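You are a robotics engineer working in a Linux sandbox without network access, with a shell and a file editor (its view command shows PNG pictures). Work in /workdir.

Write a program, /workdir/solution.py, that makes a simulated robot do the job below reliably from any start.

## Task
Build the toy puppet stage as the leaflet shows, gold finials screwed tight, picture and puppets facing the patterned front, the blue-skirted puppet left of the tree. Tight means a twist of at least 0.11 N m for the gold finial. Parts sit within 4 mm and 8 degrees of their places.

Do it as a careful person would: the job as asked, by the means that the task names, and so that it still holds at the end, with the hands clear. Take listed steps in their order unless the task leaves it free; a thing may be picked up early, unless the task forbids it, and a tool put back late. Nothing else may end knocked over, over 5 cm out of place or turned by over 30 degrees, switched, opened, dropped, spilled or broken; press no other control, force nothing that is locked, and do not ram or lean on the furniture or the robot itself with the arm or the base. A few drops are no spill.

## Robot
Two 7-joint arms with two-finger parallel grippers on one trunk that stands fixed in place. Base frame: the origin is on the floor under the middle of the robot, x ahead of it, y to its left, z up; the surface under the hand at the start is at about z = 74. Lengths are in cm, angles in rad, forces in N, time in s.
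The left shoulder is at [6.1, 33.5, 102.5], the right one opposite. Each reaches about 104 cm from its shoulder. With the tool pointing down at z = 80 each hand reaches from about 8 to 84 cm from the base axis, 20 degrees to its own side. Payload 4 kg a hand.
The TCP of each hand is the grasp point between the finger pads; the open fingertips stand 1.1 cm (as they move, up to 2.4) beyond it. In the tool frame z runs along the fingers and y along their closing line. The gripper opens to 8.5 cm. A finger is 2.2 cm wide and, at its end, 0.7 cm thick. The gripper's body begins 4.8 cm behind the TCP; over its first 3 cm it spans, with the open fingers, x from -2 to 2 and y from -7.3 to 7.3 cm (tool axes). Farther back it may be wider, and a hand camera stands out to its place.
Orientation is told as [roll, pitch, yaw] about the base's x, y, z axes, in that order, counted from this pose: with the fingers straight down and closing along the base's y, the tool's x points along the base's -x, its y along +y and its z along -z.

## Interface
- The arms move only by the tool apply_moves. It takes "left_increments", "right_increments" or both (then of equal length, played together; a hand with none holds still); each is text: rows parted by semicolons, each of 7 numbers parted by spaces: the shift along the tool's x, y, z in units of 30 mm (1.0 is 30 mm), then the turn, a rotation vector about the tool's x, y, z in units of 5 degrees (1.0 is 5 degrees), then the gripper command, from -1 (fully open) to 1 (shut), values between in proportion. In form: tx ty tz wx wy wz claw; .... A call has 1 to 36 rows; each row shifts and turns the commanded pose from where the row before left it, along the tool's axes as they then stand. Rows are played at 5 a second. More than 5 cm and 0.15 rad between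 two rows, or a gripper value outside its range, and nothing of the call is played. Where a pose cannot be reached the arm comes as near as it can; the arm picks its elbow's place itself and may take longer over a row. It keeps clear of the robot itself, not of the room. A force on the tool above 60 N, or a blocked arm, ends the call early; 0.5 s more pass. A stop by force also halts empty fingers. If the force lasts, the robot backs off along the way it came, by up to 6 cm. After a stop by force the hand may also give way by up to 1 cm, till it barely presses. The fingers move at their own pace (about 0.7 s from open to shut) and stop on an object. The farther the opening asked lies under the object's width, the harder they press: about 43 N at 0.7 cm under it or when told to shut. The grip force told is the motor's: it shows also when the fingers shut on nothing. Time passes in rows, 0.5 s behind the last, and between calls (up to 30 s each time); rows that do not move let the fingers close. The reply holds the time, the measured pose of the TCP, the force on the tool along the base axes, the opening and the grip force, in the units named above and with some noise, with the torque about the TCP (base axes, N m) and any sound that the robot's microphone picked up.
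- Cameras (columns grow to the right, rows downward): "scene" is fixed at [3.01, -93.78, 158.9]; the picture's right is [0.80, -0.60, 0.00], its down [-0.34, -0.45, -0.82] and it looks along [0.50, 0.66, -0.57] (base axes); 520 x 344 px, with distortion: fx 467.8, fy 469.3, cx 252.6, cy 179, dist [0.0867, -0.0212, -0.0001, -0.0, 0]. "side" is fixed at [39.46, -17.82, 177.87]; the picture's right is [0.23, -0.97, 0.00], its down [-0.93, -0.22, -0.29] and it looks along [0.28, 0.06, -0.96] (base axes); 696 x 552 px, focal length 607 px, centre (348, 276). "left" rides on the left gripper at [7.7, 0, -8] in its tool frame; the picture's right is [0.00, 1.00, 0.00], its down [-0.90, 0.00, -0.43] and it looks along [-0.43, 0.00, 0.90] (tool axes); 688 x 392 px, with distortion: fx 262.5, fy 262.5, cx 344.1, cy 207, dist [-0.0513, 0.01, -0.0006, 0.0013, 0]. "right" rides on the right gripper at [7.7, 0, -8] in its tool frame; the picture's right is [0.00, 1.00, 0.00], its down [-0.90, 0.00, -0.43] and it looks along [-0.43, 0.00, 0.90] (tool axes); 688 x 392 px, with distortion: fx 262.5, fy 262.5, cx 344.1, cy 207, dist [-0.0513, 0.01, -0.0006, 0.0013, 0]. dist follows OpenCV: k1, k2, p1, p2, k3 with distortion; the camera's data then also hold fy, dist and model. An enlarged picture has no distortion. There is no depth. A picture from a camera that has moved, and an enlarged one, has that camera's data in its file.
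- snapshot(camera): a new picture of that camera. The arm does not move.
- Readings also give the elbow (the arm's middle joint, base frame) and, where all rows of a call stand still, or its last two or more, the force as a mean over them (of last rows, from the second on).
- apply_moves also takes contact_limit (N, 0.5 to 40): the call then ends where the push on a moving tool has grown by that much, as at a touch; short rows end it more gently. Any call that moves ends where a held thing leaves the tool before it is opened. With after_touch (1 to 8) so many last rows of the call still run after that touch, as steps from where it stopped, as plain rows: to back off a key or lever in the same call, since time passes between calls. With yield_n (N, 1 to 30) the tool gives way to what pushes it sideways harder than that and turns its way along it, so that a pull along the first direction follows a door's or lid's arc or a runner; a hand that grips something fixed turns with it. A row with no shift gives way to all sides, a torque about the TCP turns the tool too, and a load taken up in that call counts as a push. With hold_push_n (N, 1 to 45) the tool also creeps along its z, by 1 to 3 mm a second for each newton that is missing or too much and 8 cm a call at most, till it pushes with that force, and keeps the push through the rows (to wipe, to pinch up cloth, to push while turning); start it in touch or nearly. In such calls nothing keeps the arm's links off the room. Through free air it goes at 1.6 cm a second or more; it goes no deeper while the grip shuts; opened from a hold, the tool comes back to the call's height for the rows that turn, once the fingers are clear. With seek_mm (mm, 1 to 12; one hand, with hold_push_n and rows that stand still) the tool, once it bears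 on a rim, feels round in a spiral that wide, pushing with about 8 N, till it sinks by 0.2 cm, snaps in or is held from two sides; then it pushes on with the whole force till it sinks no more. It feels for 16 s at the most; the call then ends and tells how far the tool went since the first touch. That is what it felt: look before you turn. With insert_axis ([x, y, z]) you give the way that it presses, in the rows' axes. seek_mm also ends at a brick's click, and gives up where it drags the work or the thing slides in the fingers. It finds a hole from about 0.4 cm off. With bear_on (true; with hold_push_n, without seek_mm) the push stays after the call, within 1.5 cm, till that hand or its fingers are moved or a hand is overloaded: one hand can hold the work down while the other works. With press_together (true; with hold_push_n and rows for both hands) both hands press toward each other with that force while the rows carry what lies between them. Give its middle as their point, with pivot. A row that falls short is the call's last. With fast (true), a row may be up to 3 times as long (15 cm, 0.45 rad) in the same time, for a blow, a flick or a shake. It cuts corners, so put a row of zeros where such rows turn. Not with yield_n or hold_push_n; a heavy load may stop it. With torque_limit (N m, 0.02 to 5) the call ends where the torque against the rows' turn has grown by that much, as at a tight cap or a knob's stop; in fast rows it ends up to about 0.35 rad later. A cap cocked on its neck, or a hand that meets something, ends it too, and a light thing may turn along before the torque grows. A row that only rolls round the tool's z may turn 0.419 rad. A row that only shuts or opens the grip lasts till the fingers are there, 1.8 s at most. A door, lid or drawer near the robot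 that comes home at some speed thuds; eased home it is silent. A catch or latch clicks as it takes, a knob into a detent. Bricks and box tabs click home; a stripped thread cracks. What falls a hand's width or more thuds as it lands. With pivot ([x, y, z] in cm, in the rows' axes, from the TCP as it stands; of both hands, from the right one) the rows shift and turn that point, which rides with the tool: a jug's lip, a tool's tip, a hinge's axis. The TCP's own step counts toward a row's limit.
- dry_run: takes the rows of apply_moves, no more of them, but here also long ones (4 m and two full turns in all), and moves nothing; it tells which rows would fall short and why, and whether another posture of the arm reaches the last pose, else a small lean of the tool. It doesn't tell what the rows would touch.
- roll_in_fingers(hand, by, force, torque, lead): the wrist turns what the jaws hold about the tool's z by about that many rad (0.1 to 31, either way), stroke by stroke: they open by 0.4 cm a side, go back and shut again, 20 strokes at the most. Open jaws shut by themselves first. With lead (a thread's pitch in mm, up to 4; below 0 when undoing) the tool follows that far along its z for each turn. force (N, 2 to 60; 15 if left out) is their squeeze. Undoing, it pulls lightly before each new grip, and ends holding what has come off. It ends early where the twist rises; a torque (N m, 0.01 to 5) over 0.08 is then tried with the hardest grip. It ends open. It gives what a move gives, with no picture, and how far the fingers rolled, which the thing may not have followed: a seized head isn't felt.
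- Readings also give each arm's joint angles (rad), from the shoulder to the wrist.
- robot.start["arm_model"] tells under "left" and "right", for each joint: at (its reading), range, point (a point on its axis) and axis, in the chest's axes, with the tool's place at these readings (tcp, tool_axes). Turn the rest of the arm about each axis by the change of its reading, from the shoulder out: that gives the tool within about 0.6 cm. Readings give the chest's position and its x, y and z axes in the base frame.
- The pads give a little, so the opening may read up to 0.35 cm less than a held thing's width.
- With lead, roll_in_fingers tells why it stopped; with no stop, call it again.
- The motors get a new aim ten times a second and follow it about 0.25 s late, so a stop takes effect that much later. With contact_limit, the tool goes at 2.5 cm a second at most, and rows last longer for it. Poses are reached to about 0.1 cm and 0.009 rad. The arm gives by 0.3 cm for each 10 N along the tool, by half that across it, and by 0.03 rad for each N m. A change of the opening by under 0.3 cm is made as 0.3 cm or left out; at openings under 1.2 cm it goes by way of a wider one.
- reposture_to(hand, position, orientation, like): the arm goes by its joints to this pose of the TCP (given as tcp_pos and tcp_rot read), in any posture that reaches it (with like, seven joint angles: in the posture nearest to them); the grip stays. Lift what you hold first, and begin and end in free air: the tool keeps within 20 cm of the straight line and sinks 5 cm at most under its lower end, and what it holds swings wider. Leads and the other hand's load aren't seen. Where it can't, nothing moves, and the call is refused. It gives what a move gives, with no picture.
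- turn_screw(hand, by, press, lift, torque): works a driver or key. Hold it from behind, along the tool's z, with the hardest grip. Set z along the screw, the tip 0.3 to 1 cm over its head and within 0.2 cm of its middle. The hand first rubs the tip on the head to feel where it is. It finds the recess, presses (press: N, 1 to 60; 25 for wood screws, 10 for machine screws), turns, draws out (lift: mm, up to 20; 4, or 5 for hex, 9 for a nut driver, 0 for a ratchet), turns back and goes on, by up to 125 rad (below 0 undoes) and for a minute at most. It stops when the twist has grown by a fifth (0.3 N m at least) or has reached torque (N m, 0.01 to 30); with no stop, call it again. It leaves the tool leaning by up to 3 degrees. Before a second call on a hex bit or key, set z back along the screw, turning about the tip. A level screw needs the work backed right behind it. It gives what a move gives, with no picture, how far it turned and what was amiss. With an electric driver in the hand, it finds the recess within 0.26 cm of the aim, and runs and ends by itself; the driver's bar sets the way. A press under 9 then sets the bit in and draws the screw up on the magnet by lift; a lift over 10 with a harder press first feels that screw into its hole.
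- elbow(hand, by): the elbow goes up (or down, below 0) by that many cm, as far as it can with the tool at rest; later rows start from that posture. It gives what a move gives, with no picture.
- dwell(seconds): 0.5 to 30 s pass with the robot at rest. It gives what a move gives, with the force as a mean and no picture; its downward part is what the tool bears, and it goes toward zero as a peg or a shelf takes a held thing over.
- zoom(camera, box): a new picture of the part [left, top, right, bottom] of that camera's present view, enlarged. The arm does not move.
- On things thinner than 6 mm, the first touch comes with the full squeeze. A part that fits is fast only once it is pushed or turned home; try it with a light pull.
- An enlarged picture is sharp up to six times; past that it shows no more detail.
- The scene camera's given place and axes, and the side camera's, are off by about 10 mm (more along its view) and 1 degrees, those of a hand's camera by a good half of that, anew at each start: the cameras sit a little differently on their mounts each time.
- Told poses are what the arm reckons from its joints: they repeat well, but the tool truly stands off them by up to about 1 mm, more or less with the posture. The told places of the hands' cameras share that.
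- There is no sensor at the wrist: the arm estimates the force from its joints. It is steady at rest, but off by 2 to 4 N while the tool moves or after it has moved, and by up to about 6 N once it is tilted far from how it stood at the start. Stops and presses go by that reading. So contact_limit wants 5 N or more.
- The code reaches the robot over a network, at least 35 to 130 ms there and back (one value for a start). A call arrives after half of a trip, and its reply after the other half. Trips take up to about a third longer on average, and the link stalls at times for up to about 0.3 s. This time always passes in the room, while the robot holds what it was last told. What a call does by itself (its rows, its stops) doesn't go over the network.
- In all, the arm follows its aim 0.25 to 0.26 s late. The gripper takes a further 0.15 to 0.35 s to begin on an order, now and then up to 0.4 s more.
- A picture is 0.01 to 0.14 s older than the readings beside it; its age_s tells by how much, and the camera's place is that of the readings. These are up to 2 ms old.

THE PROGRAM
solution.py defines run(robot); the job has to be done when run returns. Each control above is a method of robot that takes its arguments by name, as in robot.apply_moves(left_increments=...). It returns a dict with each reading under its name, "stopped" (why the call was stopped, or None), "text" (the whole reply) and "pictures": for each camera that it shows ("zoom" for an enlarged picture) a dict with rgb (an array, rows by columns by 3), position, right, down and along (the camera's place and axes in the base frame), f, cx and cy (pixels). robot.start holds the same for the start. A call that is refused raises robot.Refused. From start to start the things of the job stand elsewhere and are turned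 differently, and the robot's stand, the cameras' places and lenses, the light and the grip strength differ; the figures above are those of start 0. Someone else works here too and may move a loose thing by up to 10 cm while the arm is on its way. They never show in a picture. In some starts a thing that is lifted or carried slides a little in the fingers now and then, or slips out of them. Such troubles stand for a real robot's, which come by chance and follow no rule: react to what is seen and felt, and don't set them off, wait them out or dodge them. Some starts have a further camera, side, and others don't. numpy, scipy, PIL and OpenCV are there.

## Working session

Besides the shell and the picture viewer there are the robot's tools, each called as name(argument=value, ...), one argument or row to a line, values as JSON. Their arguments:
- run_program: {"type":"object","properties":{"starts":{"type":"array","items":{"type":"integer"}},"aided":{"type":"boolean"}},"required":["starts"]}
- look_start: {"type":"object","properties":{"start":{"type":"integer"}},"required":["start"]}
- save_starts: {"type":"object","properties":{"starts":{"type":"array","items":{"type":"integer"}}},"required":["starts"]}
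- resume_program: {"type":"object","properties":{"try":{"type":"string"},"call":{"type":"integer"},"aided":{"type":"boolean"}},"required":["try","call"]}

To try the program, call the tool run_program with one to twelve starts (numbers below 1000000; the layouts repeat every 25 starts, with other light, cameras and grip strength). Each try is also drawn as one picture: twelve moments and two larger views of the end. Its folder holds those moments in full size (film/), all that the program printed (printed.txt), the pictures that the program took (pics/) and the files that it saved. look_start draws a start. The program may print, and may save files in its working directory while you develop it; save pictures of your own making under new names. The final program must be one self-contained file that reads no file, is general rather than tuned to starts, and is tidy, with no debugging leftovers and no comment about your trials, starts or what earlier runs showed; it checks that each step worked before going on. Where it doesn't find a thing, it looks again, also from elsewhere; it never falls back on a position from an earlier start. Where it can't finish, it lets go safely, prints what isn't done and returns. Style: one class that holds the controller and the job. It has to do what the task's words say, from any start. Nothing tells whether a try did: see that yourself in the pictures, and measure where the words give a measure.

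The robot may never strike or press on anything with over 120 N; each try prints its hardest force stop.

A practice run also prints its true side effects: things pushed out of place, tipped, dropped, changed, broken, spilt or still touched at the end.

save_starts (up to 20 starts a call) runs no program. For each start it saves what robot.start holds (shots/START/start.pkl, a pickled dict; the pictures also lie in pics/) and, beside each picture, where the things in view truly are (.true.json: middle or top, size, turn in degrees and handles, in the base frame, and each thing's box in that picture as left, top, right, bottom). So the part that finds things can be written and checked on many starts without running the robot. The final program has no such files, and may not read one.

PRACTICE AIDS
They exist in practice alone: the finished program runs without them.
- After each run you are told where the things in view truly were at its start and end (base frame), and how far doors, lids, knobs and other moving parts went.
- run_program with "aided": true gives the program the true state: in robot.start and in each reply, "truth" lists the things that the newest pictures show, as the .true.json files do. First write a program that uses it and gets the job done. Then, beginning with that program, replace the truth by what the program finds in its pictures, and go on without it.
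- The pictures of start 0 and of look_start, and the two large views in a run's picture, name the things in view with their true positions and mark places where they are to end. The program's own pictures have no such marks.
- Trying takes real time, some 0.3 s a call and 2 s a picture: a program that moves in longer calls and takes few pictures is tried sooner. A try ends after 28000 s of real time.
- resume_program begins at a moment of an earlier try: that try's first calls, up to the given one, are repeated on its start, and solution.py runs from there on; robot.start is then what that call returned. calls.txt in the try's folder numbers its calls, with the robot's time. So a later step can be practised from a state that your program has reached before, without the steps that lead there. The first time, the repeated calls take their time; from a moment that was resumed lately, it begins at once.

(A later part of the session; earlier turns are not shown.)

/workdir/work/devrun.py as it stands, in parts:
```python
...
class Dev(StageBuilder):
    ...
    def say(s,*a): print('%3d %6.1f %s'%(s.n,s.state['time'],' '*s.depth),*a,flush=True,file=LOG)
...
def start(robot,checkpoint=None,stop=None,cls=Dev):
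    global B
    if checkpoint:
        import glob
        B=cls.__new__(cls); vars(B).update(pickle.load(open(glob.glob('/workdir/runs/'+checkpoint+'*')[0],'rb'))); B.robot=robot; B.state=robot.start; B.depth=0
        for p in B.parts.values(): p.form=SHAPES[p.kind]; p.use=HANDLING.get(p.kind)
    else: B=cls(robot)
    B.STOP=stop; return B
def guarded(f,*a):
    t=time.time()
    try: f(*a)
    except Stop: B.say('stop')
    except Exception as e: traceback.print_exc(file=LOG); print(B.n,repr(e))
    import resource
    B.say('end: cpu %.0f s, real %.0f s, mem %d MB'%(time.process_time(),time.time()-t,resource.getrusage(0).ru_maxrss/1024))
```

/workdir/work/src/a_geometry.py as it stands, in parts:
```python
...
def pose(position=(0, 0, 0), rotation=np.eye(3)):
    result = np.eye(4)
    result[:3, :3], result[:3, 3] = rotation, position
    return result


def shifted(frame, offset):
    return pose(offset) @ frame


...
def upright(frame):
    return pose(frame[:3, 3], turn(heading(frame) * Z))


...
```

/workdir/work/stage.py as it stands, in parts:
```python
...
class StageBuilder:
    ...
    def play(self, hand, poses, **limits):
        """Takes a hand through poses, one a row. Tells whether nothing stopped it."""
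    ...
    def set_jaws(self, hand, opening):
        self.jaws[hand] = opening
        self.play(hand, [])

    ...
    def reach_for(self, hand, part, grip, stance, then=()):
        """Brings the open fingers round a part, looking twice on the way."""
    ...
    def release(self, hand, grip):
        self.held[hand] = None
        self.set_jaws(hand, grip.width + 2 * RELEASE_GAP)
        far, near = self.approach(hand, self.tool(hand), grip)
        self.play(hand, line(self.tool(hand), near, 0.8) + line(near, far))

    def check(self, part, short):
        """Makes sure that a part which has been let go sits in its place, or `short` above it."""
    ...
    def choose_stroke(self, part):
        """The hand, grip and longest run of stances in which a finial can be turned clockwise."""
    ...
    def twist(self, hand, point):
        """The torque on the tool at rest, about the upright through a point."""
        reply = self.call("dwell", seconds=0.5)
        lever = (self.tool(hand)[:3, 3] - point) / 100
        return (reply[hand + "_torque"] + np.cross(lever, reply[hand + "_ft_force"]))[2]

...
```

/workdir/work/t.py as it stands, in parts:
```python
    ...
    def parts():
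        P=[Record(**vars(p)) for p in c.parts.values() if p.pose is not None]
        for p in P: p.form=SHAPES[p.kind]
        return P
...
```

```bash
cd /workdir && cat work/devrun.py work/off.py work/mock.py work/ed.py work/ov.py work/mk.sh solution.py
```

```text
"""development wrapper: logs, overlays, truth comparison, checkpoints"""
import os
os.environ['OMP_NUM_THREADS']=os.environ['OPENBLAS_NUM_THREADS']='1'
import sys,time,pickle,traceback,functools
import stage
from off import *
cv2.setNumThreads(1)
LOG=open('log.txt','w'); B=None; OVERLAY=True; _fit=stage.fit
def rel(T):
    f=B.parts['floor'].pose; T=T if f is None else inv(f)@T
    return '%s %s'%(T[:3,3].round(2),np.degrees(turn_of(T)).round(1))
def vs_truth(p):
    if not B.truth or p.pose is None: return ''
    c=place(p.pose,p.form.middle); best=None
    for t in B.truth:
        if KIND.get(t['name'],[0])[0]==p.kind:
            d=c-np.array(t['centre'])
            if best is None or norm(d)<norm(best[0]): best=d,t
    if not best: return ' (no truth)'
    d,t=best; return ' err %s yaw %.0f tilt %.0f/%s'%(d.round(2),(np.degrees(heading(p.pose))-t['yaw']-90+90)%180-90,np.degrees(np.arccos(min(1,p.pose[2,2]))),t['tilt'])
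def fit(freedoms,views,parts,*a,**k):
    if traceback.extract_stack()[-2].name=='trial': return _fit(freedoms,views,parts,*a,**k)
    before={p.name:p.pose.copy() for g,_,_ in freedoms for p in g}; who=traceback.extract_stack()[-2].name; heads=[]
    rec=dict(who=who,views=[v.n for v in views],freedoms=[([p.name for p in g],f.copy(),np.array(sp)) for g,f,sp in freedoms],poses={p.name:p.pose.copy() for p in parts},kinds={p.name:p.kind for p in parts},args=a[:1],truth=B.truth,tools={h:B.tool(h) for h in HANDS})
    r=_fit(freedoms,views,parts,*a,**k)
    rec['after']={p.name:p.pose.copy() for p in parts}; pickle.dump(rec,open('views/f%03d_%s.pkl'%(B.n,who),'wb'))
    for g,_,_ in freedoms:
        p=g[0] if len(g)==1 else next((q for q in g if q.base is None),g[0])
        if p not in heads: heads.append(p)
    for p in heads:
        m=p.form.middle; B.say('fit/%s %s: fit %.2f seen %.0f moved %s %s%s'%(who,p.name,p.fit,p.seen,(place(p.pose,m)-place(before[p.name],m)).round(2),np.degrees(turn_of(p.pose@inv(before[p.name]))).round(1),vs_truth(p)))
    if OVERLAY:
        ims=[]
        for v in views:
            v.rgb=np.uint8(np.clip(v.image*B.grey[v.hand],0,255)); ims.append(draw(v,[p for p in parts if in_view(p,v)],parts)); del v.rgb
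        H=max(i.shape[0] for i in ims); W=max(i.shape[1] for i in ims); ims=[np.pad(i,((0,H-i.shape[0]),(0,W-i.shape[1]),(0,0))) for i in ims]; cols=2 if len(ims)<5 else 3
        while len(ims)%cols and len(ims)>1: ims.append(ims[0]*0)
        cv2.imwrite('o%03d_%s_%s.jpg'%(B.n,who,heads[0].name.replace(' ','_')),np.vstack([np.hstack(ims[i:i+cols]) for i in range(0,len(ims),cols)]),[1,85])
    return r
stage.fit=fit
_trial=stage.trial
def trial(part,frame,*a):
    g=_trial(part,frame,*a); who=traceback.extract_stack()[-2].name
    if who not in('guesses','orient'):
        m=part.form.middle; B.say('trial/%s %s %.2f fit %.2f at %s %s'%(who,part.name,g.score,g.fit,(place(g.pose,m)-place(part.pose,m)).round(2),np.degrees(turn_of(g.pose@inv(part.pose))).round(0)))
    return g
stage.trial=trial
class Stop(BaseException): pass
class Dev(StageBuilder):
    n=0; truth=None; depth=0; STOP=None; VERB=True
    def say(s,*a): print('%3d %6.1f %s'%(s.n,s.state['time'],' '*s.depth),*a,flush=True,file=LOG)
    def call(s,control,**k):
        s.n+=1
        try: return super().call(control,**k)
        finally:
            r=s.state
            if r.get('truth'): s.truth=r['truth']['things'] if isinstance(r['truth'],dict) else r['truth']
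            extra=[l for l in r['text'].split('\n') if l and not l.startswith(('left','right','chest','time','truth','picture')) and 'picture' not in l]
            if control!='zoom' and (r['stopped'] or extra): s.say('  >',control,(r['stopped'] or '').split(';')[0].replace('the force on the tool changed by as much as was asked','touch'),extra if not r['stopped'] else [e for e in extra if r['stopped'] not in e],*[(h,r[h+'_ft_force']) for h in HANDS if h+'_increments' in k])
    def photo(s,hand,*a):
        v=super().photo(hand,*a); v.n=s.n; os.makedirs('views',exist_ok=True)
        pickle.dump(dict(hand=hand,pose=v.pose,f=v.f,cx=v.cx,cy=v.cy,cover=np.float16(v.cover[2::5,2::5]),grey=s.grey[hand],jpg=cv2.imencode('.jpg',np.uint8(np.clip(v.image*s.grey[hand]+.5,0,255)),[1,97,7,0x111111])[1]),open('views/%03d.pkl'%s.n,'wb')); return v
    def save(s,tag):
        d={k:v for k,v in vars(s).items() if k!='robot'}; d['state']={k:v for k,v in s.state.items() if k!='pictures'}
        pickle.dump(d,open('c%03d_%s.pkl'%(s.n,tag.replace(' ','_')),'wb'))
def traced(name,after=None,save=False):
    f=getattr(StageBuilder,name,None)
    if f is None: return
    def g(s,*a,**k):
        tag=' '.join(x if isinstance(x,str) else x.name for x in a if isinstance(x,str) or hasattr(x,'name'))
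        if save:
            s.save(name+'_'+tag)
            if s.STOP==name+' '+tag: raise Stop()
        if not after: s.say(name,tag)
        s.depth+=1
        try: r=f(s,*a,**k)
        finally: s.depth-=1
        if after: s.say(name,tag,after(s,r,*a))
        return r
    setattr(Dev,name,g)
def tips(s,r,hand,part,*a):
    F=s.parts['floor'].pose[:3,:3]; return 'tips-mouths %s part %s force %s'%(((place(part.pose,part.use.tips)-s.mouths(part))@F).round(2).tolist(),rel(part.pose),s.state[hand+'_ft_force'])
for n in('install','screw','recover','finish'): traced(n,save=True)
for n in('enter','lower','release','park','unwind','find','pick','rescue'): traced(n)
traced('measure',tips)
traced('choose_grip',lambda s,r,p,*a:'%s cost %.1f at %s z %s x %s'%(r.hand,r.cost,r.grip.pose[:3,3].round(1),r.grip.pose[:3,2].round(2),r.grip.pose[:3,0].round(1)))
traced('set_jaws',lambda s,r,h,o:'%.2f -> %.2f %s'%(o,s.state[h+'_opening'],s.state[h+'_ft_force']))
traced('watch',lambda s,r,h,spots,*a:(lambda d:'az %.0f el %.0f d %.0f'%(np.degrees(np.arctan2(d[1],d[0])),np.degrees(np.arcsin(d[2]/norm(d))),norm(d)))(s.camera(h)[:3,3]-np.vstack(spots).mean(0)))
traced('twist',lambda s,r,h,*a:'%.3f force %s torque %s open %.2f grip %.1f'%(r,s.state[h+'_ft_force'],s.state[h+'_torque'],s.state[h+'_opening'],s.state[h+'_grasp_force']))
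traced('choose_stroke',lambda s,r,p:'%s n %d z %s'%(r[0],len(r[2]),r[1].pose[:3,2].round(2)))
traced('guesses',lambda s,r,p,*a:' | '.join('%.2f %.2f (%.1f %.1f %.0f)'%(g.score,g.fit,*g.pose[:2,3],np.degrees(heading(g.pose))) for g in r))
traced('check',lambda s,r,p,*a:'off %s'%(lambda D:(D[:3,3].round(2),np.degrees(turn_of(D)).round(1)))(inv(s.parts['floor'].pose@p.seat)@p.pose).__repr__())
def start(robot,checkpoint=None,stop=None,cls=Dev):
    global B
    if checkpoint:
        import glob
        B=cls.__new__(cls); vars(B).update(pickle.load(open(glob.glob('/workdir/runs/'+checkpoint+'*')[0],'rb'))); B.robot=robot; B.state=robot.start; B.depth=0
        for p in B.parts.values(): p.form=SHAPES[p.kind]; p.use=HANDLING.get(p.kind)
    else: B=cls(robot)
    B.STOP=stop; return B
def guarded(f,*a):
    t=time.time()
    try: f(*a)
    except Stop: B.say('stop')
    except Exception as e: traceback.print_exc(file=LOG); print(B.n,repr(e))
    import resource
    B.say('end: cpu %.0f s, real %.0f s, mem %d MB'%(time.process_time(),time.time()-t,resource.getrusage(0).ru_maxrss/1024))
"""offline helpers"""
import pickle,json,time,sys
from stage import *
np.set_printoptions(precision=3,suppress=True,linewidth=160)
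KIND={'stage floor':('floor',1.2),'grooved stage post':('post',-8.05),'black trestle':('trestle',-1.25),'painted backdrop':('backdrop',-7.4),'carved gable':('gable',-2.7),'green banana trunk':('trunk',0),'blue-skirted little puppet':('blue puppet',-3.5),'red-faced little puppet':('red puppet',-3.5),'leaf-shaped tree':('tree',-3.8),'gold finial':('finial',-1.45),'figure holder':('figure holder',1.1),'post holder':('post holder',1.1)}
def true_parts(things):
    out=[]
    for t in things:
        if t['name'] in KIND:
            k,dz=KIND[t['name']]; T=pose(np.array(t['centre'])+dz*Z,turn(np.radians(t['yaw']+90)*Z))
            if k=='post': T=T@pose((0,0,0),turn(np.pi*Z))
            if k in('finial','gable'): T[2,3]=t['foot_top_z'][0]
            if k in('post','trestle'): T[2,3]=t['foot_top_z'][0]+1.7
            out.append(Record(name=k,kind=k,form=SHAPES[k],pose=T,fit=0,tilt=t['tilt']))
    return out
def layout(s):
    import glob
    seen=[];
    for f in glob.glob('/workdir/shots/%d/pics/*.true.json'%(s%25)):
        for t in json.load(open(f))['things']:
            if not any(t['name']==u['name'] and t['centre']==u['centre'] for u in seen): seen.append(t)
    P=true_parts(seen); by=lambda k:[p for p in P if p.kind==k]
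    if not by('post holder'):
        T=by('trestle')[0].pose.copy(); T[:3,3]=np.mean([p.pose[:3,3] for p in by('post')+by('trestle')],0); P.append(Record(name='post holder',kind='post holder',form=SHAPES['post holder'],pose=T,fit=0))
    if not by('figure holder'):
        T=by('backdrop')[0].pose@pose((-6,0,1.8)); P.append(Record(name='figure holder',kind='figure holder',form=SHAPES['figure holder'],pose=T,fit=0))
    return sorted(P,key=lambda p:(list(SHAPES).index(p.kind),p.pose[1,3]))
def mkview(p,hand,grey=None,opening=(8.5,8.5),delta=None):
    rgb=p['rgb']
    if 'dist' in p: rgb=cv2.undistort(rgb,np.array([[p['f'],0,p['cx']],[0,p['f'],p['cy']],[0,0,1]]),np.array(p['dist']))
    R=Rotation.from_matrix(np.c_[p['right'],p['down'],p['along']]).as_matrix()
    v=Record(hand=hand,pose=pose(p['position'],R),f=p['f'],cx=p['cx'],cy=p['cy'],maps=None,rgb=rgb)
    if delta is not None: v.pose=v.pose@nudge(delta)
    balls=[]
    for h,w in zip(HANDS,opening):
        b=hand_balls(w); b[:,:3]=place(pose(*p['tcp'][h]),b[:,:3]); balls.append(b)
    v.cover=robot_cover(v,np.vstack(balls),rgb.shape[:2])
    if grey is None:
        r,c,s=pixels(v,grid(np.arange(52,80,1),np.arange(-50,35,1),[74])); px=rgb[r[s],c[s]].astype(float)
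        sat=np.ptp(np.log(px+10),axis=1); grey=np.median(px[sat<np.median(sat)],0)
    v.grey=grey; v.image=(rgb/grey).astype(np.float32); return v
def draw(v,parts,allparts=None,scale=1,cover=False):
    im=cv2.resize(v.rgb[...,::-1],None,fx=scale,fy=scale,interpolation=cv2.INTER_CUBIC)
    if cover:
        m=cv2.resize(np.isfinite(v.cover).astype(np.uint8),None,fx=scale,fy=scale); cv2.drawContours(im,cv2.findContours(m,cv2.RETR_LIST,cv2.CHAIN_APPROX_NONE)[0],-1,(255,0,255),1)
    for p in parts:
        l=outline(p,v,allparts or parts); c,r,_=project(v,l.points)
        for a,b in zip(c,r): cv2.circle(im,(int(((a+.5)*scale-.5)*16),int(((b+.5)*scale-.5)*16)),14,(255,255,0),-1,cv2.LINE_AA,4)
    return im[::-1,::-1].copy() if v.pose[2,1]>0 or (abs(v.pose[2,1])<.3 and v.pose[0,1]>0) else im
def sheet(ims,cols,out='m.png'):
    H=max(i.shape[0] for i in ims); W=max(i.shape[1] for i in ims); ims=[np.pad(i,((0,H-i.shape[0]),(0,W-i.shape[1]),(0,0))) for i in ims]
    while len(ims)%cols: ims.append(ims[0]*0)
    cv2.imwrite('/workdir/work/'+out,np.vstack([np.hstack(ims[i:i+cols]) for i in range(0,len(ims),cols)]))
L=lambda f:pickle.load(open('/workdir/runs/'+f+'.pkl','rb'))
import glob
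def ckpt(name):
    return Record(**pickle.load(open(sorted(glob.glob('/workdir/runs/'+name+'*'))[0],'rb')))
def loadview(run,n):
    v=Record(**pickle.load(open('/workdir/runs/%s/views/%03d.pkl'%(run,n),'rb')),maps=None); v.rgb=cv2.imdecode(v.jpg,1)
    v.cover=cv2.resize(np.float32(v.cover),v.rgb.shape[1::-1],interpolation=cv2.INTER_NEAREST); v.image=np.float32(v.rgb/v.grey); return v
import os

def loadfit(run,n,after=False):
    r=Record(**pickle.load(open(sorted(glob.glob('/workdir/runs/%s/views/f%03d_*'%(run,n)))[0],'rb')))
    r.P={k:Record(name=k,kind=r.kinds[k],form=SHAPES[r.kinds[k]],pose=(r.after if after else r.poses)[k].copy(),fit=0,seen=0) for k in r.poses}
    r.V=[loadview(run,k) for k in r.views]; r.F=[([r.P[k] for k in g],f,sp) for g,f,sp in r.freedoms]; r.parts=list(r.P.values()); return r
"""kinematic mock: checks planning on all layouts without pictures"""
import sys,time,copy,traceback
from off import *
import stage
class Fake:
    def __init__(s,n):
        s.start=pickle.load(open('/workdir/shots/%d/start.pkl'%n,'rb')); st=s.start
        chest=pose(st['chest position'],np.transpose(st['chest axes']))
        s.arms={h:arm_of(st['arm_model'][h],chest) for h in HANDS}; s.q={h:np.array(st[h+'_joint angles']) for h in HANDS}
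        s.cmd={h:forward(s.arms[h],s.q[h])[0] for h in HANDS}; s.open={h:8.5 for h in HANDS}; s.t=0; s.width={h:0 for h in HANDS}; s.calls=0; s.worst=0; s.elbows=0; s.reps=0; s.wide={h:Record(**{**vars(a),'low':a.low-.1,'high':a.high+.1}) for h,a in s.arms.items()}
    def reply(s,stopped=None):
        r=dict(stopped=stopped,time=s.t,text='')
        for h in HANDS:
            T=forward(s.arms[h],s.q[h])[0]; r[h+'_tcp_pos']=T[:3,3]; r[h+'_tcp_rot']=Rotation.from_matrix(T[:3,:3]@TOOL_DOWN).as_euler('xyz'); r[h+'_joint angles']=s.q[h].copy(); r[h+'_opening']=s.open[h]; r[h+'_torque']=[0,0,0]
        return r
    def elbow(s,hand,by):
        a=s.arms[hand]; q=s.q[hand]; s.t+=2; s.elbows+=1
        z0=forward(a,q)[1][3,2]
        for _ in range(200):
            if forward(a,q)[1][3,2]>z0+by: break
            T,P,A=forward(a,q); J=np.c_[np.cross(A,T[:3,3]-P),30*A].T; n=np.linalg.svd(J)[2][-1]*.02
            up=[forward(a,q+k*n)[1][3,2]-P[3,2] for k in(1,-1)]
            if max(up)<.002: break
            t=follow(a,q+n*(1 if up[0]>up[1] else -1),[s.cmd[hand]])
            if t is None or (np.minimum(t[-1]-a.low,a.high-t[-1])<.07).any(): break
            q=t[-1]
        s.q[hand]=q; return s.reply()
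    def reposture_to(s,hand,position,orientation,like):
        s.t+=15; s.reps+=1; s.q[hand]=np.array(like); s.cmd[hand]=forward(s.arms[hand],s.q[hand])[0]; return s.reply()
    def apply_moves(s,**kw):
        s.calls+=1
        for h in HANDS:
            if h+'_increments' not in kw: continue
            rows=[np.array(r.split(),float) for r in kw[h+'_increments'].split(';')]; assert len(rows)<=36
            for r in rows:
                assert norm(r[:3])*3<=5 and np.radians(norm(r[3:6])*5)<=(.419 if norm(r[3:5])<1e-4 else .15),r
                goal=s.cmd[h]@pose(r[:3]*3,turn(np.radians(r[3:6]*5))); tr=follow(s.wide[h],s.q[h],line(s.cmd[h],goal,.6,.025)+[goal])
                if tr is None: print('   !! falls short',h,s.q[h]); return s.reply()
                s.q[h]=tr[-1]; s.cmd[h]=goal; s.t+=max(.2,norm(r[:3])*3/2.5 if 'contact_limit' in kw else 0); s.worst=max(s.worst,strain(s.arms[h],s.q[h]))
                w=max((1-r[6])/2*8.5,s.width[h]); 
                if abs(w-s.open[h])>.3 and len(rows)==1: s.t+=.8
                s.open[h]=w
        s.t+=.65; return s.reply()
class Mock(StageBuilder):
    def __init__(s,n):
        super().__init__(Fake(n)); s.n=n; s.state=s.robot.reply(); s.bias={h:np.zeros(3) for h in HANDS}; s.pics=0; s.log=[]
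        P=layout(n); by=lambda k:[p.pose for p in P if p.kind==k]; T={k:by(k)[0] for k in('floor','post holder','figure holder','gable','trunk')}
        T['right finial'],T['left finial']=by('finial'); rng=np.random.default_rng(n)
        T['leaflet']=T['floor']@pose((rng.uniform(14,17),rng.uniform(-3,3),-2.4),turn(rng.uniform(-.15,.15)*Z)); s.T=T
    def photo(s,hand,points=None): s.pics+=1; return Record(hand=hand,pose=s.camera(hand))
    def search(s,part,views):
        part.pose=s.T[part.name].copy(); part.fit=1
        if part.packings: part.packings=[dict(part.packings[0])]; s.tidy(part)
        return True
    def twist(s,hand,point):
        s.tw=getattr(s,'tw',0)+1; return .3*(s.tw%6==5)
    def choose_stroke(s,part):
        t=time.process_time(); r=super().choose_stroke(part); s.robot.width[r[0]]=2.5; s.log.append('      stroke %s n %d z %s %.1fs'%(r[0],len(r[2]),r[1].pose[:3,2].round(2),time.process_time()-t)); return r
    def spot(s,hand,part,*a): s.pics+=1
    def choose_grip(s,part):
        t=time.process_time(); p=super().choose_grip(part); s.robot.width[p.hand]=p.grip.width
        T=s.entry(part,p.spin)@p.grip.pose; T=inv(s.parts['floor'].pose)@T
        s.log.append('%-13s %-5s cost %4.1f at %s z %s cam %s  %.1fs'%(part.name,p.hand,p.cost,p.grip.pose[:3,3].round(1),T[:3,2].round(2),T[:3,0].round(1),time.process_time()-t)); return p
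    def watch(s,hand,spots,earlier=(),**k):
        t=time.process_time(); t0=s.robot.t; super().watch(hand,spots,earlier,**k); d=s.camera(hand)[:3,3]-np.vstack(spots).mean(0)
        s.log.append('      watch %s az %4.0f el %2.0f d %2.0f seen %s own %d  %.1fs cpu %.1f'%(hand,np.degrees(np.arctan2(d[1],d[0])),np.degrees(np.arcsin(d[2]/norm(d))),norm(d),[round(s.visible(hand,s.camera(hand)[:3,3],m,s.robot_balls(OTHER[hand])),2).item() for m in spots],len(earlier),s.robot.t-t0,time.process_time()-t))
    def check(s,part,short):
        f=s.parts['floor']; f.packings[0][part.name]=shifted(part.seat,short*Z); s.tidy(f)
    def release(s,hand,*a):
        s.robot.width[hand]=0; super().release(hand,*a)
def nofit(freedoms,*a,**k):
    for g,_,_ in freedoms:
        for p in g: p.fit=1; p.seen=20
stage.fit=nofit; stage.trial=lambda p,f,*a:Record(pose=f,score=1.5,fit=.7); stage.match=lambda form,views,frames,*a,**k:(0,frames[len(frames)//2]); stage.template=lambda *a,**k:0; stage.agreement=lambda *a:[1]
if __name__=='__main__':
    for n in eval(sys.argv[1]):
        t=time.process_time(); m=Mock(n); err=''
        try: m.build()
        except Exception as e: err=repr(e)+' '+'<'.join(f.name for f in traceback.extract_tb(e.__traceback__)[::-1])+(traceback.format_exc() if not isinstance(e,RuntimeError) else '')
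        if len(sys.argv)>2: print('\n'.join(m.log))
        print(n,'sim %.0f s, calls %d pics %d cpu %.0f strain %.1f elbows %d reps %d'%(m.robot.t,m.robot.calls,m.pics,time.process_time()-t,m.robot.worst,m.robot.elbows,m.robot.reps),sum(p.done for p in m.parts.values()),err,m.log[-1] if err and m.log else '',flush=True)
class Ed:
    def __init__(s,p): s.p='/workdir/work/'+p; s.s=open(s.p).read()
    def __enter__(s): return s
    def __exit__(s,t,*a):
        if t is None: open(s.p,'w').write(s.s)
    def rep(s,a,b):
        assert s.s.count(a)==1,(s.s.count(a),a); s.s=s.s.replace(a,b)
    def between(s,start,end,new):
        i=s.s.index(start); j=s.s.index(end,i+1) if end else len(s.s); s.s=s.s[:i]+new+s.s[j:]
import cv2,glob,numpy as np,sys
run=sys.argv[1]; w=1376; ims=[cv2.imread(f) for k in sys.argv[2:] for f in sorted(glob.glob('/workdir/runs/%s/o%s*'%(run,k)))[-1:]]
ims=[cv2.resize(i,(w,int(i.shape[0]*w/i.shape[1])),interpolation=cv2.INTER_AREA) if i.shape[1]>w else i for i in ims]
rows=[]
for i in ims:
    if rows and rows[-1].shape[1]+i.shape[1]<=w and rows[-1].shape[0]==i.shape[0]: rows[-1]=np.hstack([rows[-1],i])
    else: rows.append(i)
cv2.imwrite('/workdir/work/m.png',np.vstack([np.pad(i,((0,0),(0,w-i.shape[1]),(0,0))) for i in rows]))
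#!/bin/sh
cd /workdir/work; python - <<'PY'
import glob
open('stage.py','w').write('\n\n'.join(open(f).read().strip('\n')+'\n' for f in sorted(glob.glob('src/*.py'))).replace('\n\n\n    # ----','\n\n    # ----'))
PY
import sys
sys.path.insert(0,'/workdir/work')
from devrun import *
def run(robot):
    b=start(robot); guarded(b.build)
```

View /workdir/start0/pics/000_side.png

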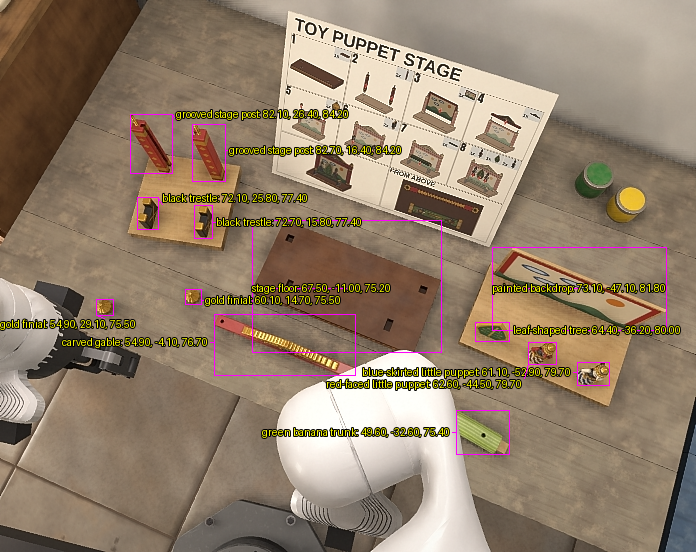

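```bash
cd /workdir && ls runs/021_start3 | head -80; tail -120 runs/021_start3/printed.txt | cut -c1-220
```

```text
c048_install_right_post.pkl
c105_install_left_post.pkl
c141_install_backdrop.pkl
c198_install_gable.pkl
c260_install_right_finial.pkl
c299_screw_right_finial.pkl
calls.txt
film
film.png
o009_search_floor.jpg
o030_calibrate_floor.jpg
o036_search_leaflet.jpg
o038_search_figure_holder.jpg
o040_search_post_holder.jpg
o042_search_gable.jpg
o044_search_trunk.jpg
o046_search_right_finial.jpg
o048_search_left_finial.jpg
o051_spot_post_holder.jpg
o054_spot_post_holder.jpg
o065_measure_right_post.jpg
o074_measure_right_post.jpg
o081_measure_right_post.jpg
o089_measure_right_post.jpg
o096_measure_right_post.jpg
o101_measure_right_post.jpg
o105_check_right_post.jpg
o108_spot_post_holder.jpg
o111_spot_post_holder.jpg
o120_measure_left_post.jpg
o128_measure_left_post.jpg
o133_measure_left_post.jpg
o137_measure_left_post.jpg
o141_check_left_post.jpg
o144_spot_figure_holder.jpg
o147_spot_figure_holder.jpg
o159_measure_backdrop.jpg
o170_measure_backdrop.jpg
o178_measure_backdrop.jpg
o184_measure_backdrop.jpg
o194_measure_backdrop.jpg
o198_check_backdrop.jpg
o202_spot_gable.jpg
o204_spot_gable.jpg
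o214_measure_gable.jpg
o225_measure_gable.jpg
o237_measure_gable.jpg
o249_measure_gable.jpg
o256_measure_gable.jpg
o260_check_gable.jpg
o263_spot_right_finial.jpg
o265_spot_right_finial.jpg
o274_measure_right_finial.jpg
o283_measure_right_finial.jpg
o290_measure_right_finial.jpg
o295_measure_right_finial.jpg
o299_check_right_finial.jpg
o302_spot_floor.jpg
o305_spot_floor.jpg
pics
printed.txt
solution.py
views
305  424.3    fit/spot floor: fit 0.79 seen 103 moved [0.05 0.04 0.03] [ 0.1  0.  -0. ] err [-0.25  0.09 -0.15] yaw -0 tilt 1/0
305  424.3    fit/spot right finial: fit 0.59 seen 13 moved [ 0.12 -0.03  0.02] [ 0.1  0.1 -0. ] err [ 0.03  0.08 -0.21] yaw 3 tilt 0/0
308  430.3    set_jaws right 2.10 -> 2.52 [-2.5, -0.2, -0.9]
310  439.5    twist right -0.099 force [-0.6, -0.4, -1.4] torque [0.27, 0.02, -0.1] open 2.52 grip 19.6
311  440.7    set_jaws right 3.50 -> 3.48 [-1.3, 0.1, -0.3]
312  441.8    twist right -0.119 force [-1.3, 0.0, -0.2] torque [0.16, -0.12, -0.12] open 3.48 grip 0.0
314  450.5    set_jaws right 2.10 -> 2.57 [-2.3, 0.9, -0.5]
315  457.6      > apply_moves stopped in row 27 (right hand): the torque grew by the amount asked; the commanded pose is now the measured one [] ('right', [-1.2, -0.4, -1.5])
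316  458.7    twist right 0.099 force [-1.2, -0.3, -1.5] torque [0.13, -0.16, 0.1] open 2.57 grip 19.8
317  459.9    set_jaws right 3.50 -> 3.53 [0.1, 1.0, -2.3]
318  461.1    twist right 0.110 force [0.1, 1.0, -2.3] torque [-0.05, 0.04, 0.11] open 3.53 grip 0.0
320  468.5    set_jaws right 2.10 -> 2.52 [-2.0, 0.4, -1.4]
322  477.6    twist right -0.128 force [-1.6, -1.5, -1.5] torque [0.23, -0.13, -0.13] open 2.52 grip 19.7
323  478.9    set_jaws right 3.50 -> 3.53 [-1.5, -1.7, -1.6]
324  480.0    twist right -0.138 force [-1.5, -1.6, -1.6] torque [0.25, -0.14, -0.14] open 3.53 grip 0.2
326  488.4    set_jaws right 2.10 -> 2.57 [-0.4, -0.6, -1.3]
328  496.3    twist right -0.100 force [-1.4, -0.3, -2.0] torque [-0.06, 0.05, -0.1] open 2.57 grip 19.4
329  497.6    set_jaws right 3.50 -> 3.53 [-1.2, 0.3, -2.1]
330  498.7    twist right -0.150 force [-1.2, 0.3, -2.1] torque [-0.03, -0.17, -0.15] open 3.53 grip 0.0
332  507.1    set_jaws right 2.10 -> 2.52 [0.6, 0.2, 0.9]
333  510.7      > apply_moves stopped in row 11 (right hand): the torque grew by the amount asked; the commanded pose is now the measured one [] ('right', [-0.4, -0.1, 1.0])
334  511.8    twist right 0.030 force [-0.5, -0.2, 1.1] torque [0.01, -0.11, 0.03] open 2.52 grip 18.7
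335  513.0    set_jaws right 3.50 -> 3.53 [-0.4, 0.1, 1.0]
336  514.2    twist right 0.030 force [-0.4, 0.1, 1.0] torque [0.01, -0.1, 0.03] open 3.53 grip 0.0
338  518.6    set_jaws right 2.10 -> 2.52 [0.9, 1.1, -1.4]
340  526.5    twist right -0.120 force [-1.7, 0.0, -0.4] torque [0.07, -0.12, -0.12] open 2.52 grip 19.3
341  527.8    set_jaws right 3.50 -> 3.53 [-1.6, -0.3, -0.3]
342  528.9    twist right -0.120 force [-1.5, -0.4, -0.4] torque [0.05, -0.13, -0.12] open 3.53 grip 0.1
344  536.9    set_jaws right 2.10 -> 2.57 [-0.9, 1.4, -0.8]
346  545.6    twist right -0.150 force [-0.6, 0.2, -1.0] torque [0.01, 0.04, -0.15] open 2.57 grip 19.4
347  547.5    set_jaws right 3.50 -> 3.53 [-1.8, 1.7, 0.2]
348  548.7    twist right -0.131 force [-1.8, 1.6, 0.2] torque [-0.23, -0.19, -0.13] open 3.53 grip 0.0
350  556.9    set_jaws right 2.10 -> 2.52 [-0.9, -0.8, -0.4]
351  560.5      > apply_moves stopped in row 16 (right hand): the torque grew by the amount asked; the commanded pose is now the measured one [] ('right', [0.7, 0.0, -1.7])
352  561.7    twist right -0.010 force [0.7, -0.1, -1.7] torque [0.11, 0.09, -0.01] open 2.52 grip 19.2
353  562.9    set_jaws right 3.50 -> 3.53 [0.8, -0.2, -1.6]
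354  564.0    twist right 0.000 force [0.8, -0.2, -1.6] torque [0.1, 0.09, 0.0] open 3.53 grip 0.1
356  569.0    set_jaws right 2.10 -> 2.52 [-0.5, -0.6, -0.4]
357  570.7      > apply_moves stopped in row 4 (right hand): the torque grew by the amount asked; the commanded pose is now the measured one [] ('right', [-0.1, -0.2, -0.9])
358  571.8    twist right -0.010 force [-0.1, -0.3, -0.9] torque [0.06, -0.06, -0.01] open 2.52 grip 19.5
359  573.0    set_jaws right 3.50 -> 3.53 [-0.1, -0.4, -0.9]
360  574.1    twist right 0.000 force [-0.1, -0.3, -0.9] torque [0.05, -0.05, 0.0] open 3.53 grip 0.1
362  577.0    set_jaws right 2.10 -> 2.57 [-0.3, -0.6, -1.1]
364  585.7    twist right -0.060 force [-1.8, -0.7, 0.2] torque [0.07, -0.07, -0.06] open 2.57 grip 19.9
365  587.6    set_jaws right 3.50 -> 3.53 [-1.0, 0.7, -0.2]
366  588.8    twist right -0.040 force [-1.0, 0.6, -0.1] torque [-0.13, -0.11, -0.04] open 3.53 grip 0.0
368  597.0    set_jaws right 2.10 -> 2.52 [-1.0, -0.3, -0.2]
370  605.8    twist right -0.149 force [-2.3, -0.1, -1.4] torque [0.0, -0.36, -0.15] open 2.52 grip 18.7
371  607.8    set_jaws right 3.50 -> 3.53 [-1.2, 1.9, -1.2]
372  608.9    twist right -0.169 force [-1.2, 1.8, -1.3] torque [-0.3, -0.25, -0.17] open 3.53 grip 0.0
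374  617.5    set_jaws right 2.10 -> 2.57 [-1.4, -0.3, -0.7]
375  622.2      > apply_moves stopped in row 17 (right hand): the torque grew by the amount asked; the commanded pose is now the measured one [] ('right', [0.6, 1.1, -0.7])
376  623.3    twist right -0.140 force [0.6, 0.7, -0.8] torque [0.04, 0.08, -0.14] open 2.52 grip 20.1
377  624.5    set_jaws right 3.50 -> 3.55 [0.6, 0.4, -0.8]
378  625.6    twist right -0.110 force [0.5, 0.4, -0.8] torque [0.04, 0.07, -0.11] open 3.55 grip 0.1
380  631.2    set_jaws right 2.10 -> 2.57 [-0.1, 0.7, 2.9]
381  632.6      > apply_moves stopped in row 3 (right hand): the torque grew by the amount asked; the commanded pose is now the measured one [] ('right', [-0.8, 1.4, -1.0])
382  633.7    twist right -0.070 force [-0.7, 1.2, -1.8] torque [-0.23, -0.1, -0.07] open 2.52 grip 19.1
383  634.9    set_jaws right 3.50 -> 3.53 [-0.7, 1.1, -1.8]
384  636.0    twist right -0.030 force [-0.8, 1.1, -1.7] torque [-0.2, -0.09, -0.03] open 3.53 grip 0.1
386  638.8    set_jaws right 2.10 -> 2.57 [-0.4, 0.6, 0.1]
387  640.1      > apply_moves stopped in row 3 (right hand): the torque grew by the amount asked; the commanded pose is now the measured one [] ('right', [-1.2, 0.4, -1.3])
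388  641.2    twist right -0.040 force [-1.3, 0.5, -1.5] torque [0.02, -0.16, -0.04] open 2.52 grip 19.4
389  642.5    set_jaws right 3.50 -> 3.53 [-1.4, -0.2, -1.6]
390  643.6    twist right -0.001 force [-1.5, -0.2, -1.6] torque [0.02, -0.18, 0.0] open 3.53 grip 0.0
392  646.2    set_jaws right 2.10 -> 2.57 [-1.0, 0.3, 0.0]
393  650.2      > apply_moves stopped in row 13 (right hand): the torque grew by the amount asked; the commanded pose is now the measured one [] ('right', [-0.6, 0.0, -0.8])
394  651.3    twist right -0.150 force [-0.6, -0.1, -0.9] torque [0.08, -0.02, -0.15] open 2.57 grip 18.6
395  652.5    set_jaws right 3.50 -> 3.53 [-0.6, 0.0, -0.9]
396  653.6    twist right -0.120 force [-0.5, 0.0, -0.9] torque [0.07, -0.01, -0.12] open 3.53 grip 0.1
398  658.0    set_jaws right 2.10 -> 2.52 [0.5, 0.5, 0.2]
399  659.0      > apply_moves stopped in row 2 (right hand): the torque grew by the amount asked; the commanded pose is now the measured one [] ('right', [-0.9, 0.9, -0.7])
400  660.1    twist right -0.080 force [-1.0, 0.4, -0.6] torque [0.01, -0.14, -0.08] open 2.57 grip 19.2
401  661.4    set_jaws right 3.50 -> 3.55 [-1.1, 0.5, -0.7]
402  662.5    twist right -0.020 force [-1.1, 0.5, -0.7] torque [-0.02, -0.12, -0.02] open 3.55 grip 0.1
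404  664.9    set_jaws right 2.10 -> 2.52 [-1.0, 1.7, -0.2]
405  665.9      > apply_moves stopped in row 2 (right hand): the torque grew by the amount asked; the commanded pose is now the measured one [] ('right', [-1.3, 0.7, -1.7])
406  667.0    twist right -0.150 force [-1.3, 0.6, -1.6] torque [0.0, -0.14, -0.15] open 2.57 grip 20.4
407  668.1    set_jaws right 3.50 -> 3.53 [-1.5, 0.4, -1.7]
408  669.2    twist right -0.070 force [-1.5, 0.4, -1.6] torque [-0.01, -0.12, -0.07] open 3.53 grip 0.1
410  671.6    set_jaws right 2.10 -> 2.52 [-1.4, 0.3, 0.7]
411  673.0      > apply_moves stopped in row 3 (right hand): the torque grew by the amount asked; the commanded pose is now the measured one [] ('right', [-0.6, -0.1, 0.2])
412  674.1    twist right -0.100 force [-0.5, 0.5, 0.3] torque [-0.04, -0.08, -0.1] open 2.52 grip 18.6
413  675.1    set_jaws right 3.50 -> 3.53 [-0.7, 0.5, 0.3]
414  676.2    twist right -0.070 force [-0.6, 0.4, 0.3] torque [-0.03, -0.07, -0.07] open 3.53 grip 0.0
416  678.8    set_jaws right 2.10 -> 2.52 [-0.8, -0.8, -2.4]
417  679.8      > apply_moves stopped in row 2 (right hand): the torque grew by the amount asked; the commanded pose is now the measured one [] ('right', [-1.1, 1.1, -0.6])
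418  681.0    twist right -0.150 force [-1.1, 0.8, -0.7] torque [0.01, -0.25, -0.15] open 2.57 grip 20.3
419  682.2    set_jaws right 3.50 -> 3.53 [-1.4, 0.3, -0.7]
420  683.3    twist right -0.070 force [-1.3, 0.3, -0.7] torque [-0.04, -0.21, -0.07] open 3.53 grip 0.1
422  685.9    set_jaws right 2.10 -> 2.57 [-0.7, 1.1, -2.1]
423  686.9      > apply_moves stopped in row 2 (right hand): the torque grew by the amount asked; the commanded pose is now the measured one [] ('right', [0.2, 1.0, 0.2])
424  688.0    twist right -0.180 force [0.3, 0.7, 0.1] torque [0.2, 0.02, -0.18] open 2.57 grip 19.8
425  689.2    set_jaws right 3.50 -> 3.53 [0.1, 0.1, 0.2]
426  690.4    twist right -0.140 force [0.1, 0.0, 0.2] torque [0.15, 0.06, -0.14] open 3.53 grip 0.1
428  692.8    set_jaws right 2.10 -> 2.57 [-2.3, -0.4, -0.5]
429  694.5      > apply_moves stopped in row 4 (right hand): the torque grew by the amount asked; the commanded pose is now the measured one [] ('right', [0.1, -0.6, -0.7])
430  695.6    twist right -0.110 force [0.1, 0.1, -0.9] torque [0.08, 0.2, -0.11] open 2.52 grip 19.4
431  697.0    set_jaws right 3.50 -> 3.53 [0.4, -0.3, -1.6]
432  698.1    twist right -0.110 force [0.4, -0.2, -1.6] torque [0.11, 0.11, -0.11] open 3.53 grip 0.1
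Traceback (most recent call last):
  File "/workdir/work/devrun.py", line 101, in guarded
    try: f(*a)
         ~^^^^
  File "/workdir/work/stage.py", line 1729, in build
    self.install(self.parts[name])
    ~~~~~~~~~~~~^^^^^^^^^^^^^^^^^^
  File "/workdir/work/devrun.py", line 74, in g
    try: r=f(s,*a,**k)
           ~^^^^^^^^^^
  File "/workdir/work/stage.py", line 1721, in install
    self.screw(part)
    ~~~~~~~~~~^^^^^^
  File "/workdir/work/devrun.py", line 74, in g
    try: r=f(s,*a,**k)
           ~^^^^^^^^^^
  File "/workdir/work/stage.py", line 1708, in screw
    raise RuntimeError(f"the {part.name} does not get tight")
RuntimeError: the right finial does not get tight
433  699.8  end: cpu 37 s, real 1013 s, mem 171 MB
```

```bash
cd /workdir && cat > solution.py <<'EOF'
import sys
sys.path.insert(0,'/workdir/work')
from devrun import *
def exp(self,part):
    part.pose = shifted(upright(part.pose), -part.use.short * Z)
    hand, grip, stances = self.choose_stroke(part)
    part.pose = shifted(part.pose, part.use.short * Z)
    low = pose(-part.use.short * Z)
    self.reach_for(hand, part, grip, low @ stances[0], part.pose @ low @ stances @ grip.pose)
    tools = upright(part.pose) @ low @ stances @ grip.pose
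    def raw(tag):
        r=self.state; self.say(tag,'torque',r[hand+'_torque'],'force',r[hand+'_ft_force'],'grip',r[hand+'_grasp_force'],'pos',r[hand+'_tcp_pos'])
    for k,(under,n) in enumerate([(0.4,31)]*11+[(0.4,6),(0.4,6),(0.2,6),(0.3,6),(0.5,6),(0.55,6),(0.6,6)]):
        self.set_jaws(hand, grip.width - under); raw('shut')
        self.play(hand, list(tools[1:n])); raw('turned')
        a=self.twist(hand, part.pose[:3, 3])
        self.set_jaws(hand, grip.width + 1.0); raw('opened')
        b=self.twist(hand, part.pose[:3, 3])
        self.say('STROKE',k,under,n,'diff %.3f'%(a-b))
        self.play(hand, list(tools[n-1::-1]))
    self.release(hand, grip)
    part.pose = upright(part.pose) @ low
    self.check(part, 0)
def run(robot):
    b=start(robot,checkpoint='021_start3/c299'); guarded(exp,b,b.parts['right finial'])
EOF
sh work/mk.sh; sed -n 295,302p runs/021_start3/calls.txt | cut -c1-150
```

```text
295 413.7 s zoom
296 415.7 s apply_moves
297 418.6 s apply_moves
298 418.7 s zoom
299 418.8 s zoom
300 422.0 s apply_moves
301 422.1 s zoom
302 422.3 s zoom
```

resume_program(
  try="021_start3",
  call=299,
  aided=true,
)

```text
start 3: the program ran to its end; ended at 701 s after 120 calls; force stops 0; side effects: none; picture: runs/022_start3/film.png
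truly, at the start (base frame, cm): stage floor middle [67.5, -11.0, 75.2], turned -99.0 degrees; grooved stage post middle [80.1, 28.9, 84.2], turned -74.0 degrees; black trestle middle [70.4, 26.1, 77.4], turned -74.0 degrees; grooved stage post middle [82.8, 19.3, 84.2], turned 106.0 degrees; black trestle middle [73.2, 16.5, 77.4], turned -74.0 degrees; painted backdrop middle [73.3, -47.1, 81.8], turned -89.0 degrees; carved gable middle [59.6, 0.3, 76.7], turned -117.0 degrees; green banana trunk middle [48.4, -30.2, 75.4], turned -100.0 degrees; blue-skirted little puppet middle [62.8, -55.2, 79.7], turned -89.0 degrees; leaf-shaped tree middle [62.5, -38.2, 80.0], turned -89.0 degrees; red-faced little puppet middle [62.6, -46.7, 79.7], turned -89.0 degrees; gold finial middle [57.1, 13.1, 75.5], turned -127.0 degrees; gold finial middle [55.3, 25.4, 75.5], turned -66.0 degrees; figure holder middle [67.4, -47.1, 75.1], turned -89.0 degrees
truly, at the end (base frame, cm): stage floor middle [67.6, -11.0, 75.2], turned -99.0 degrees; grooved stage post middle [73.8, 0.6, 84.5], turned -99.0 degrees; black trestle middle [70.4, 26.1, 77.4], turned -74.0 degrees; grooved stage post middle [69.7, -24.0, 84.5], turned 77.0 degrees; black trestle middle [73.2, 16.5, 77.4], turned -74.0 degrees; painted backdrop middle [71.8, -11.7, 83.8], turned -99.0 degrees; carved gable middle [71.8, -11.7, 94.1], turned 80.0 degrees; green banana trunk middle [48.4, -30.2, 75.4], turned -100.0 degrees; blue-skirted little puppet middle [62.8, -55.2, 79.7], turned -89.0 degrees; leaf-shaped tree middle [62.5, -38.2, 80.0], turned -89.0 degrees; red-faced little puppet middle [62.6, -46.7, 79.7], turned -89.0 degrees; gold finial middle [69.7, -24.1, 94.4], turned -151.0 degrees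; gold finial middle [55.3, 25.4, 75.5], turned -66.0 degrees; post holder middle [76.1, 22.6, 75.1], turned -74.0 degrees; stage leaflet middle [92.7, -11.0, 87.3], turned -97.0 degrees; figure holder middle [67.4, -47.1, 75.1], turned -89.0 degrees
```

```bash
cd /workdir && grep -v "set_jaws" runs/022_start3/log.txt | cut -c1-150 | awk '/shut|turned|opened|STROKE|twist|check|end/' | sed 's/force.*grip/grip/; s/ pos.*//' | paste - - - - - - | sed 's/  */ /g' | cut -c1-330
```

```text
308 430.2 shut torque [-0.06, -0.19, -0.09] grip 19.6	309 437.0 turned torque [-0.01, 0.1, 0.0] grip 19.2	310 438.1 twist right -0.000 grip 19.2	311 439.3 opened torque [-0.02, 0.08, -0.02] grip 0.1	312 440.5 twist right -0.010 grip 0.0	312 440.5 STROKE 0 0.4 31 diff 0.010
314 449.2 shut torque [0.25, 0.14, -0.01] grip 20.0	315 456.0 turned torque [0.1, 0.0, -0.1] grip 19.5	316 457.1 twist right -0.110 grip 19.2	317 458.3 opened torque [0.0, -0.1, -0.08] grip 0.1	318 459.4 twist right -0.080 grip 0.1	318 459.4 STROKE 1 0.4 31 diff -0.030
320 467.7 shut torque [0.24, -0.01, -0.08] grip 19.4	321 474.5 turned torque [0.03, -0.05, -0.03] grip 19.2	322 475.6 twist right -0.040 grip 19.7	323 476.8 opened torque [0.02, -0.04, -0.06] grip 0.1	324 477.9 twist right -0.060 grip 0.0	324 477.9 STROKE 2 0.4 31 diff 0.020
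326 486.2 shut torque [0.0, -0.1, 0.0] grip 18.7	327 493.0 turned torque [0.1, -0.06, -0.11] grip 19.1	328 494.1 twist right -0.100 grip 20.0	329 495.3 opened torque [0.09, -0.05, -0.12] grip 0.1	330 496.4 twist right -0.120 grip 0.1	330 496.4 STROKE 3 0.4 31 diff 0.020
332 504.7 shut torque [0.11, -0.07, -0.11] grip 18.8	333 511.5 turned torque [0.08, -0.03, -0.08] grip 19.4	334 512.6 twist right -0.090 grip 19.6	335 513.8 opened torque [0.08, 0.0, -0.09] grip 0.0	336 515.0 twist right -0.090 grip 0.1	336 515.0 STROKE 4 0.4 31 diff -0.000
338 523.2 shut torque [-0.09, -0.13, -0.1] grip 19.1	339 530.0 turned torque [0.23, -0.13, -0.2] grip 19.2	340 531.1 twist right -0.190 grip 19.6	341 532.4 opened torque [0.0, -0.08, -0.19] grip 0.0	342 533.5 twist right -0.190 grip 0.1	342 533.5 STROKE 5 0.4 31 diff 0.001
344 541.5 shut torque [-0.08, 0.04, 0.0] grip 19.0	345 548.3 turned torque [0.25, -0.14, -0.01] grip 19.3	346 549.4 twist right -0.018 grip 19.5	347 550.6 opened torque [0.23, -0.22, -0.03] grip 0.1	348 551.8 twist right -0.019 grip 0.1	348 551.8 STROKE 6 0.4 31 diff 0.000
350 560.0 shut torque [-0.12, -0.26, -0.15] grip 19.5	351 566.8 turned torque [0.01, 0.06, -0.1] grip 19.4	352 567.9 twist right -0.100 grip 19.2	353 569.1 opened torque [0.02, 0.03, -0.11] grip 0.1	354 570.2 twist right -0.110 grip 0.0	354 570.2 STROKE 7 0.4 31 diff 0.010
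356 578.5 shut torque [-0.17, 0.18, -0.12] grip 19.2	357 586.0 turned torque [0.23, -0.1, -0.16] grip 19.3	358 587.2 twist right -0.171 grip 18.8	359 589.1 opened torque [0.18, -0.11, -0.19] grip 0.0	360 590.2 twist right -0.191 grip 0.1	360 590.2 STROKE 8 0.4 31 diff 0.020
362 598.5 shut torque [0.04, -0.14, -0.19] grip 19.7	363 605.3 turned torque [-0.05, 0.01, -0.06] grip 19.7	364 606.4 twist right -0.058 grip 19.4	365 607.6 opened torque [-0.1, -0.02, -0.06] grip 0.0	366 608.7 twist right -0.060 grip 0.1	366 608.7 STROKE 9 0.4 31 diff 0.001
368 617.0 shut torque [0.14, 0.03, -0.05] grip 19.2	369 623.8 turned torque [0.09, -0.09, -0.09] grip 19.2	370 624.9 twist right -0.100 grip 18.9	371 626.1 opened torque [0.08, -0.08, -0.16] grip 0.0	372 627.2 twist right -0.160 grip 0.0	372 627.2 STROKE 10 0.4 31 diff 0.060
374 635.9 shut torque [-0.03, -0.15, -0.08] grip 19.7	375 638.5 turned torque [0.15, -0.3, 0.07] grip 18.7	376 639.6 twist right 0.069 grip 19.5	377 641.6 opened torque [0.04, -0.15, 0.01] grip 0.1	378 642.7 twist right -0.001 grip 0.0	378 642.7 STROKE 11 0.4 6 diff 0.070
380 645.9 shut torque [-0.19, -0.13, -0.04] grip 19.1	381 647.8 turned torque [0.1, -0.1, -0.13] grip 19.8	382 648.9 twist right -0.140 grip 19.1	383 650.1 opened torque [0.12, -0.08, -0.22] grip 0.0	384 651.2 twist right -0.220 grip 0.0	384 651.2 STROKE 12 0.4 6 diff 0.080
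386 654.9 shut torque [-0.04, 0.18, -0.09] grip 18.0	387 656.7 turned torque [-0.07, -0.11, -0.02] grip 18.5	388 657.8 twist right -0.041 grip 18.6	389 659.0 opened torque [-0.06, -0.12, -0.1] grip 0.1	390 660.1 twist right -0.091 grip 0.1	390 660.1 STROKE 13 0.2 6 diff 0.050
392 663.3 shut torque [0.06, -0.09, -0.17] grip 18.2	393 665.2 turned torque [-0.05, -0.2, -0.03] grip 18.7	394 666.3 twist right -0.021 grip 18.7	395 667.5 opened torque [-0.04, -0.18, -0.08] grip 0.0	396 668.6 twist right -0.071 grip 0.1	396 668.6 STROKE 14 0.3 6 diff 0.050
398 672.0 shut torque [0.11, -0.21, -0.13] grip 23.3	399 673.8 turned torque [0.2, 0.14, 0.0] grip 23.5	400 674.9 twist right 0.000 grip 23.4	401 676.1 opened torque [0.21, 0.07, -0.06] grip 0.2	402 677.3 twist right -0.070 grip 0.1	402 677.3 STROKE 15 0.5 6 diff 0.070
404 680.5 shut torque [0.16, 0.23, -0.1] grip 24.2	405 682.3 turned torque [0.2, -0.11, 0.01] grip 24.1	406 683.4 twist right 0.010 grip 24.3	407 684.6 opened torque [0.15, -0.06, -0.1] grip 0.0	408 685.7 twist right -0.100 grip 0.0	408 685.7 STROKE 16 0.55 6 diff 0.110
410 689.5 shut torque [0.15, 0.02, -0.05] grip 24.4	411 691.3 turned torque [0.02, -0.03, -0.03] grip 24.4	412 692.4 twist right -0.010 grip 24.7	413 693.6 opened torque [0.07, 0.02, -0.11] grip 0.1	414 694.7 twist right -0.110 grip 0.2	414 694.7 STROKE 17 0.6 6 diff 0.100
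419 700.7 fit/check right finial: fit 0.69 seen 17 moved [-0.07 0.02 0.28] [-0.5 -0.2 -0.8] err [-0.13 0.07 0.13] yaw 51 tilt 1/0	419 700.7 fit/check floor: fit 0.23 seen 0 moved [ 0.01 0. -0. ] [-0. -0. 0.1] err [-0.25 0.1 -0.13] yaw -0 tilt 1/0	419 700.7 check right finial off (array([-0.14, -0.18, 0.22]), array([-0.3, -0.9, -
```

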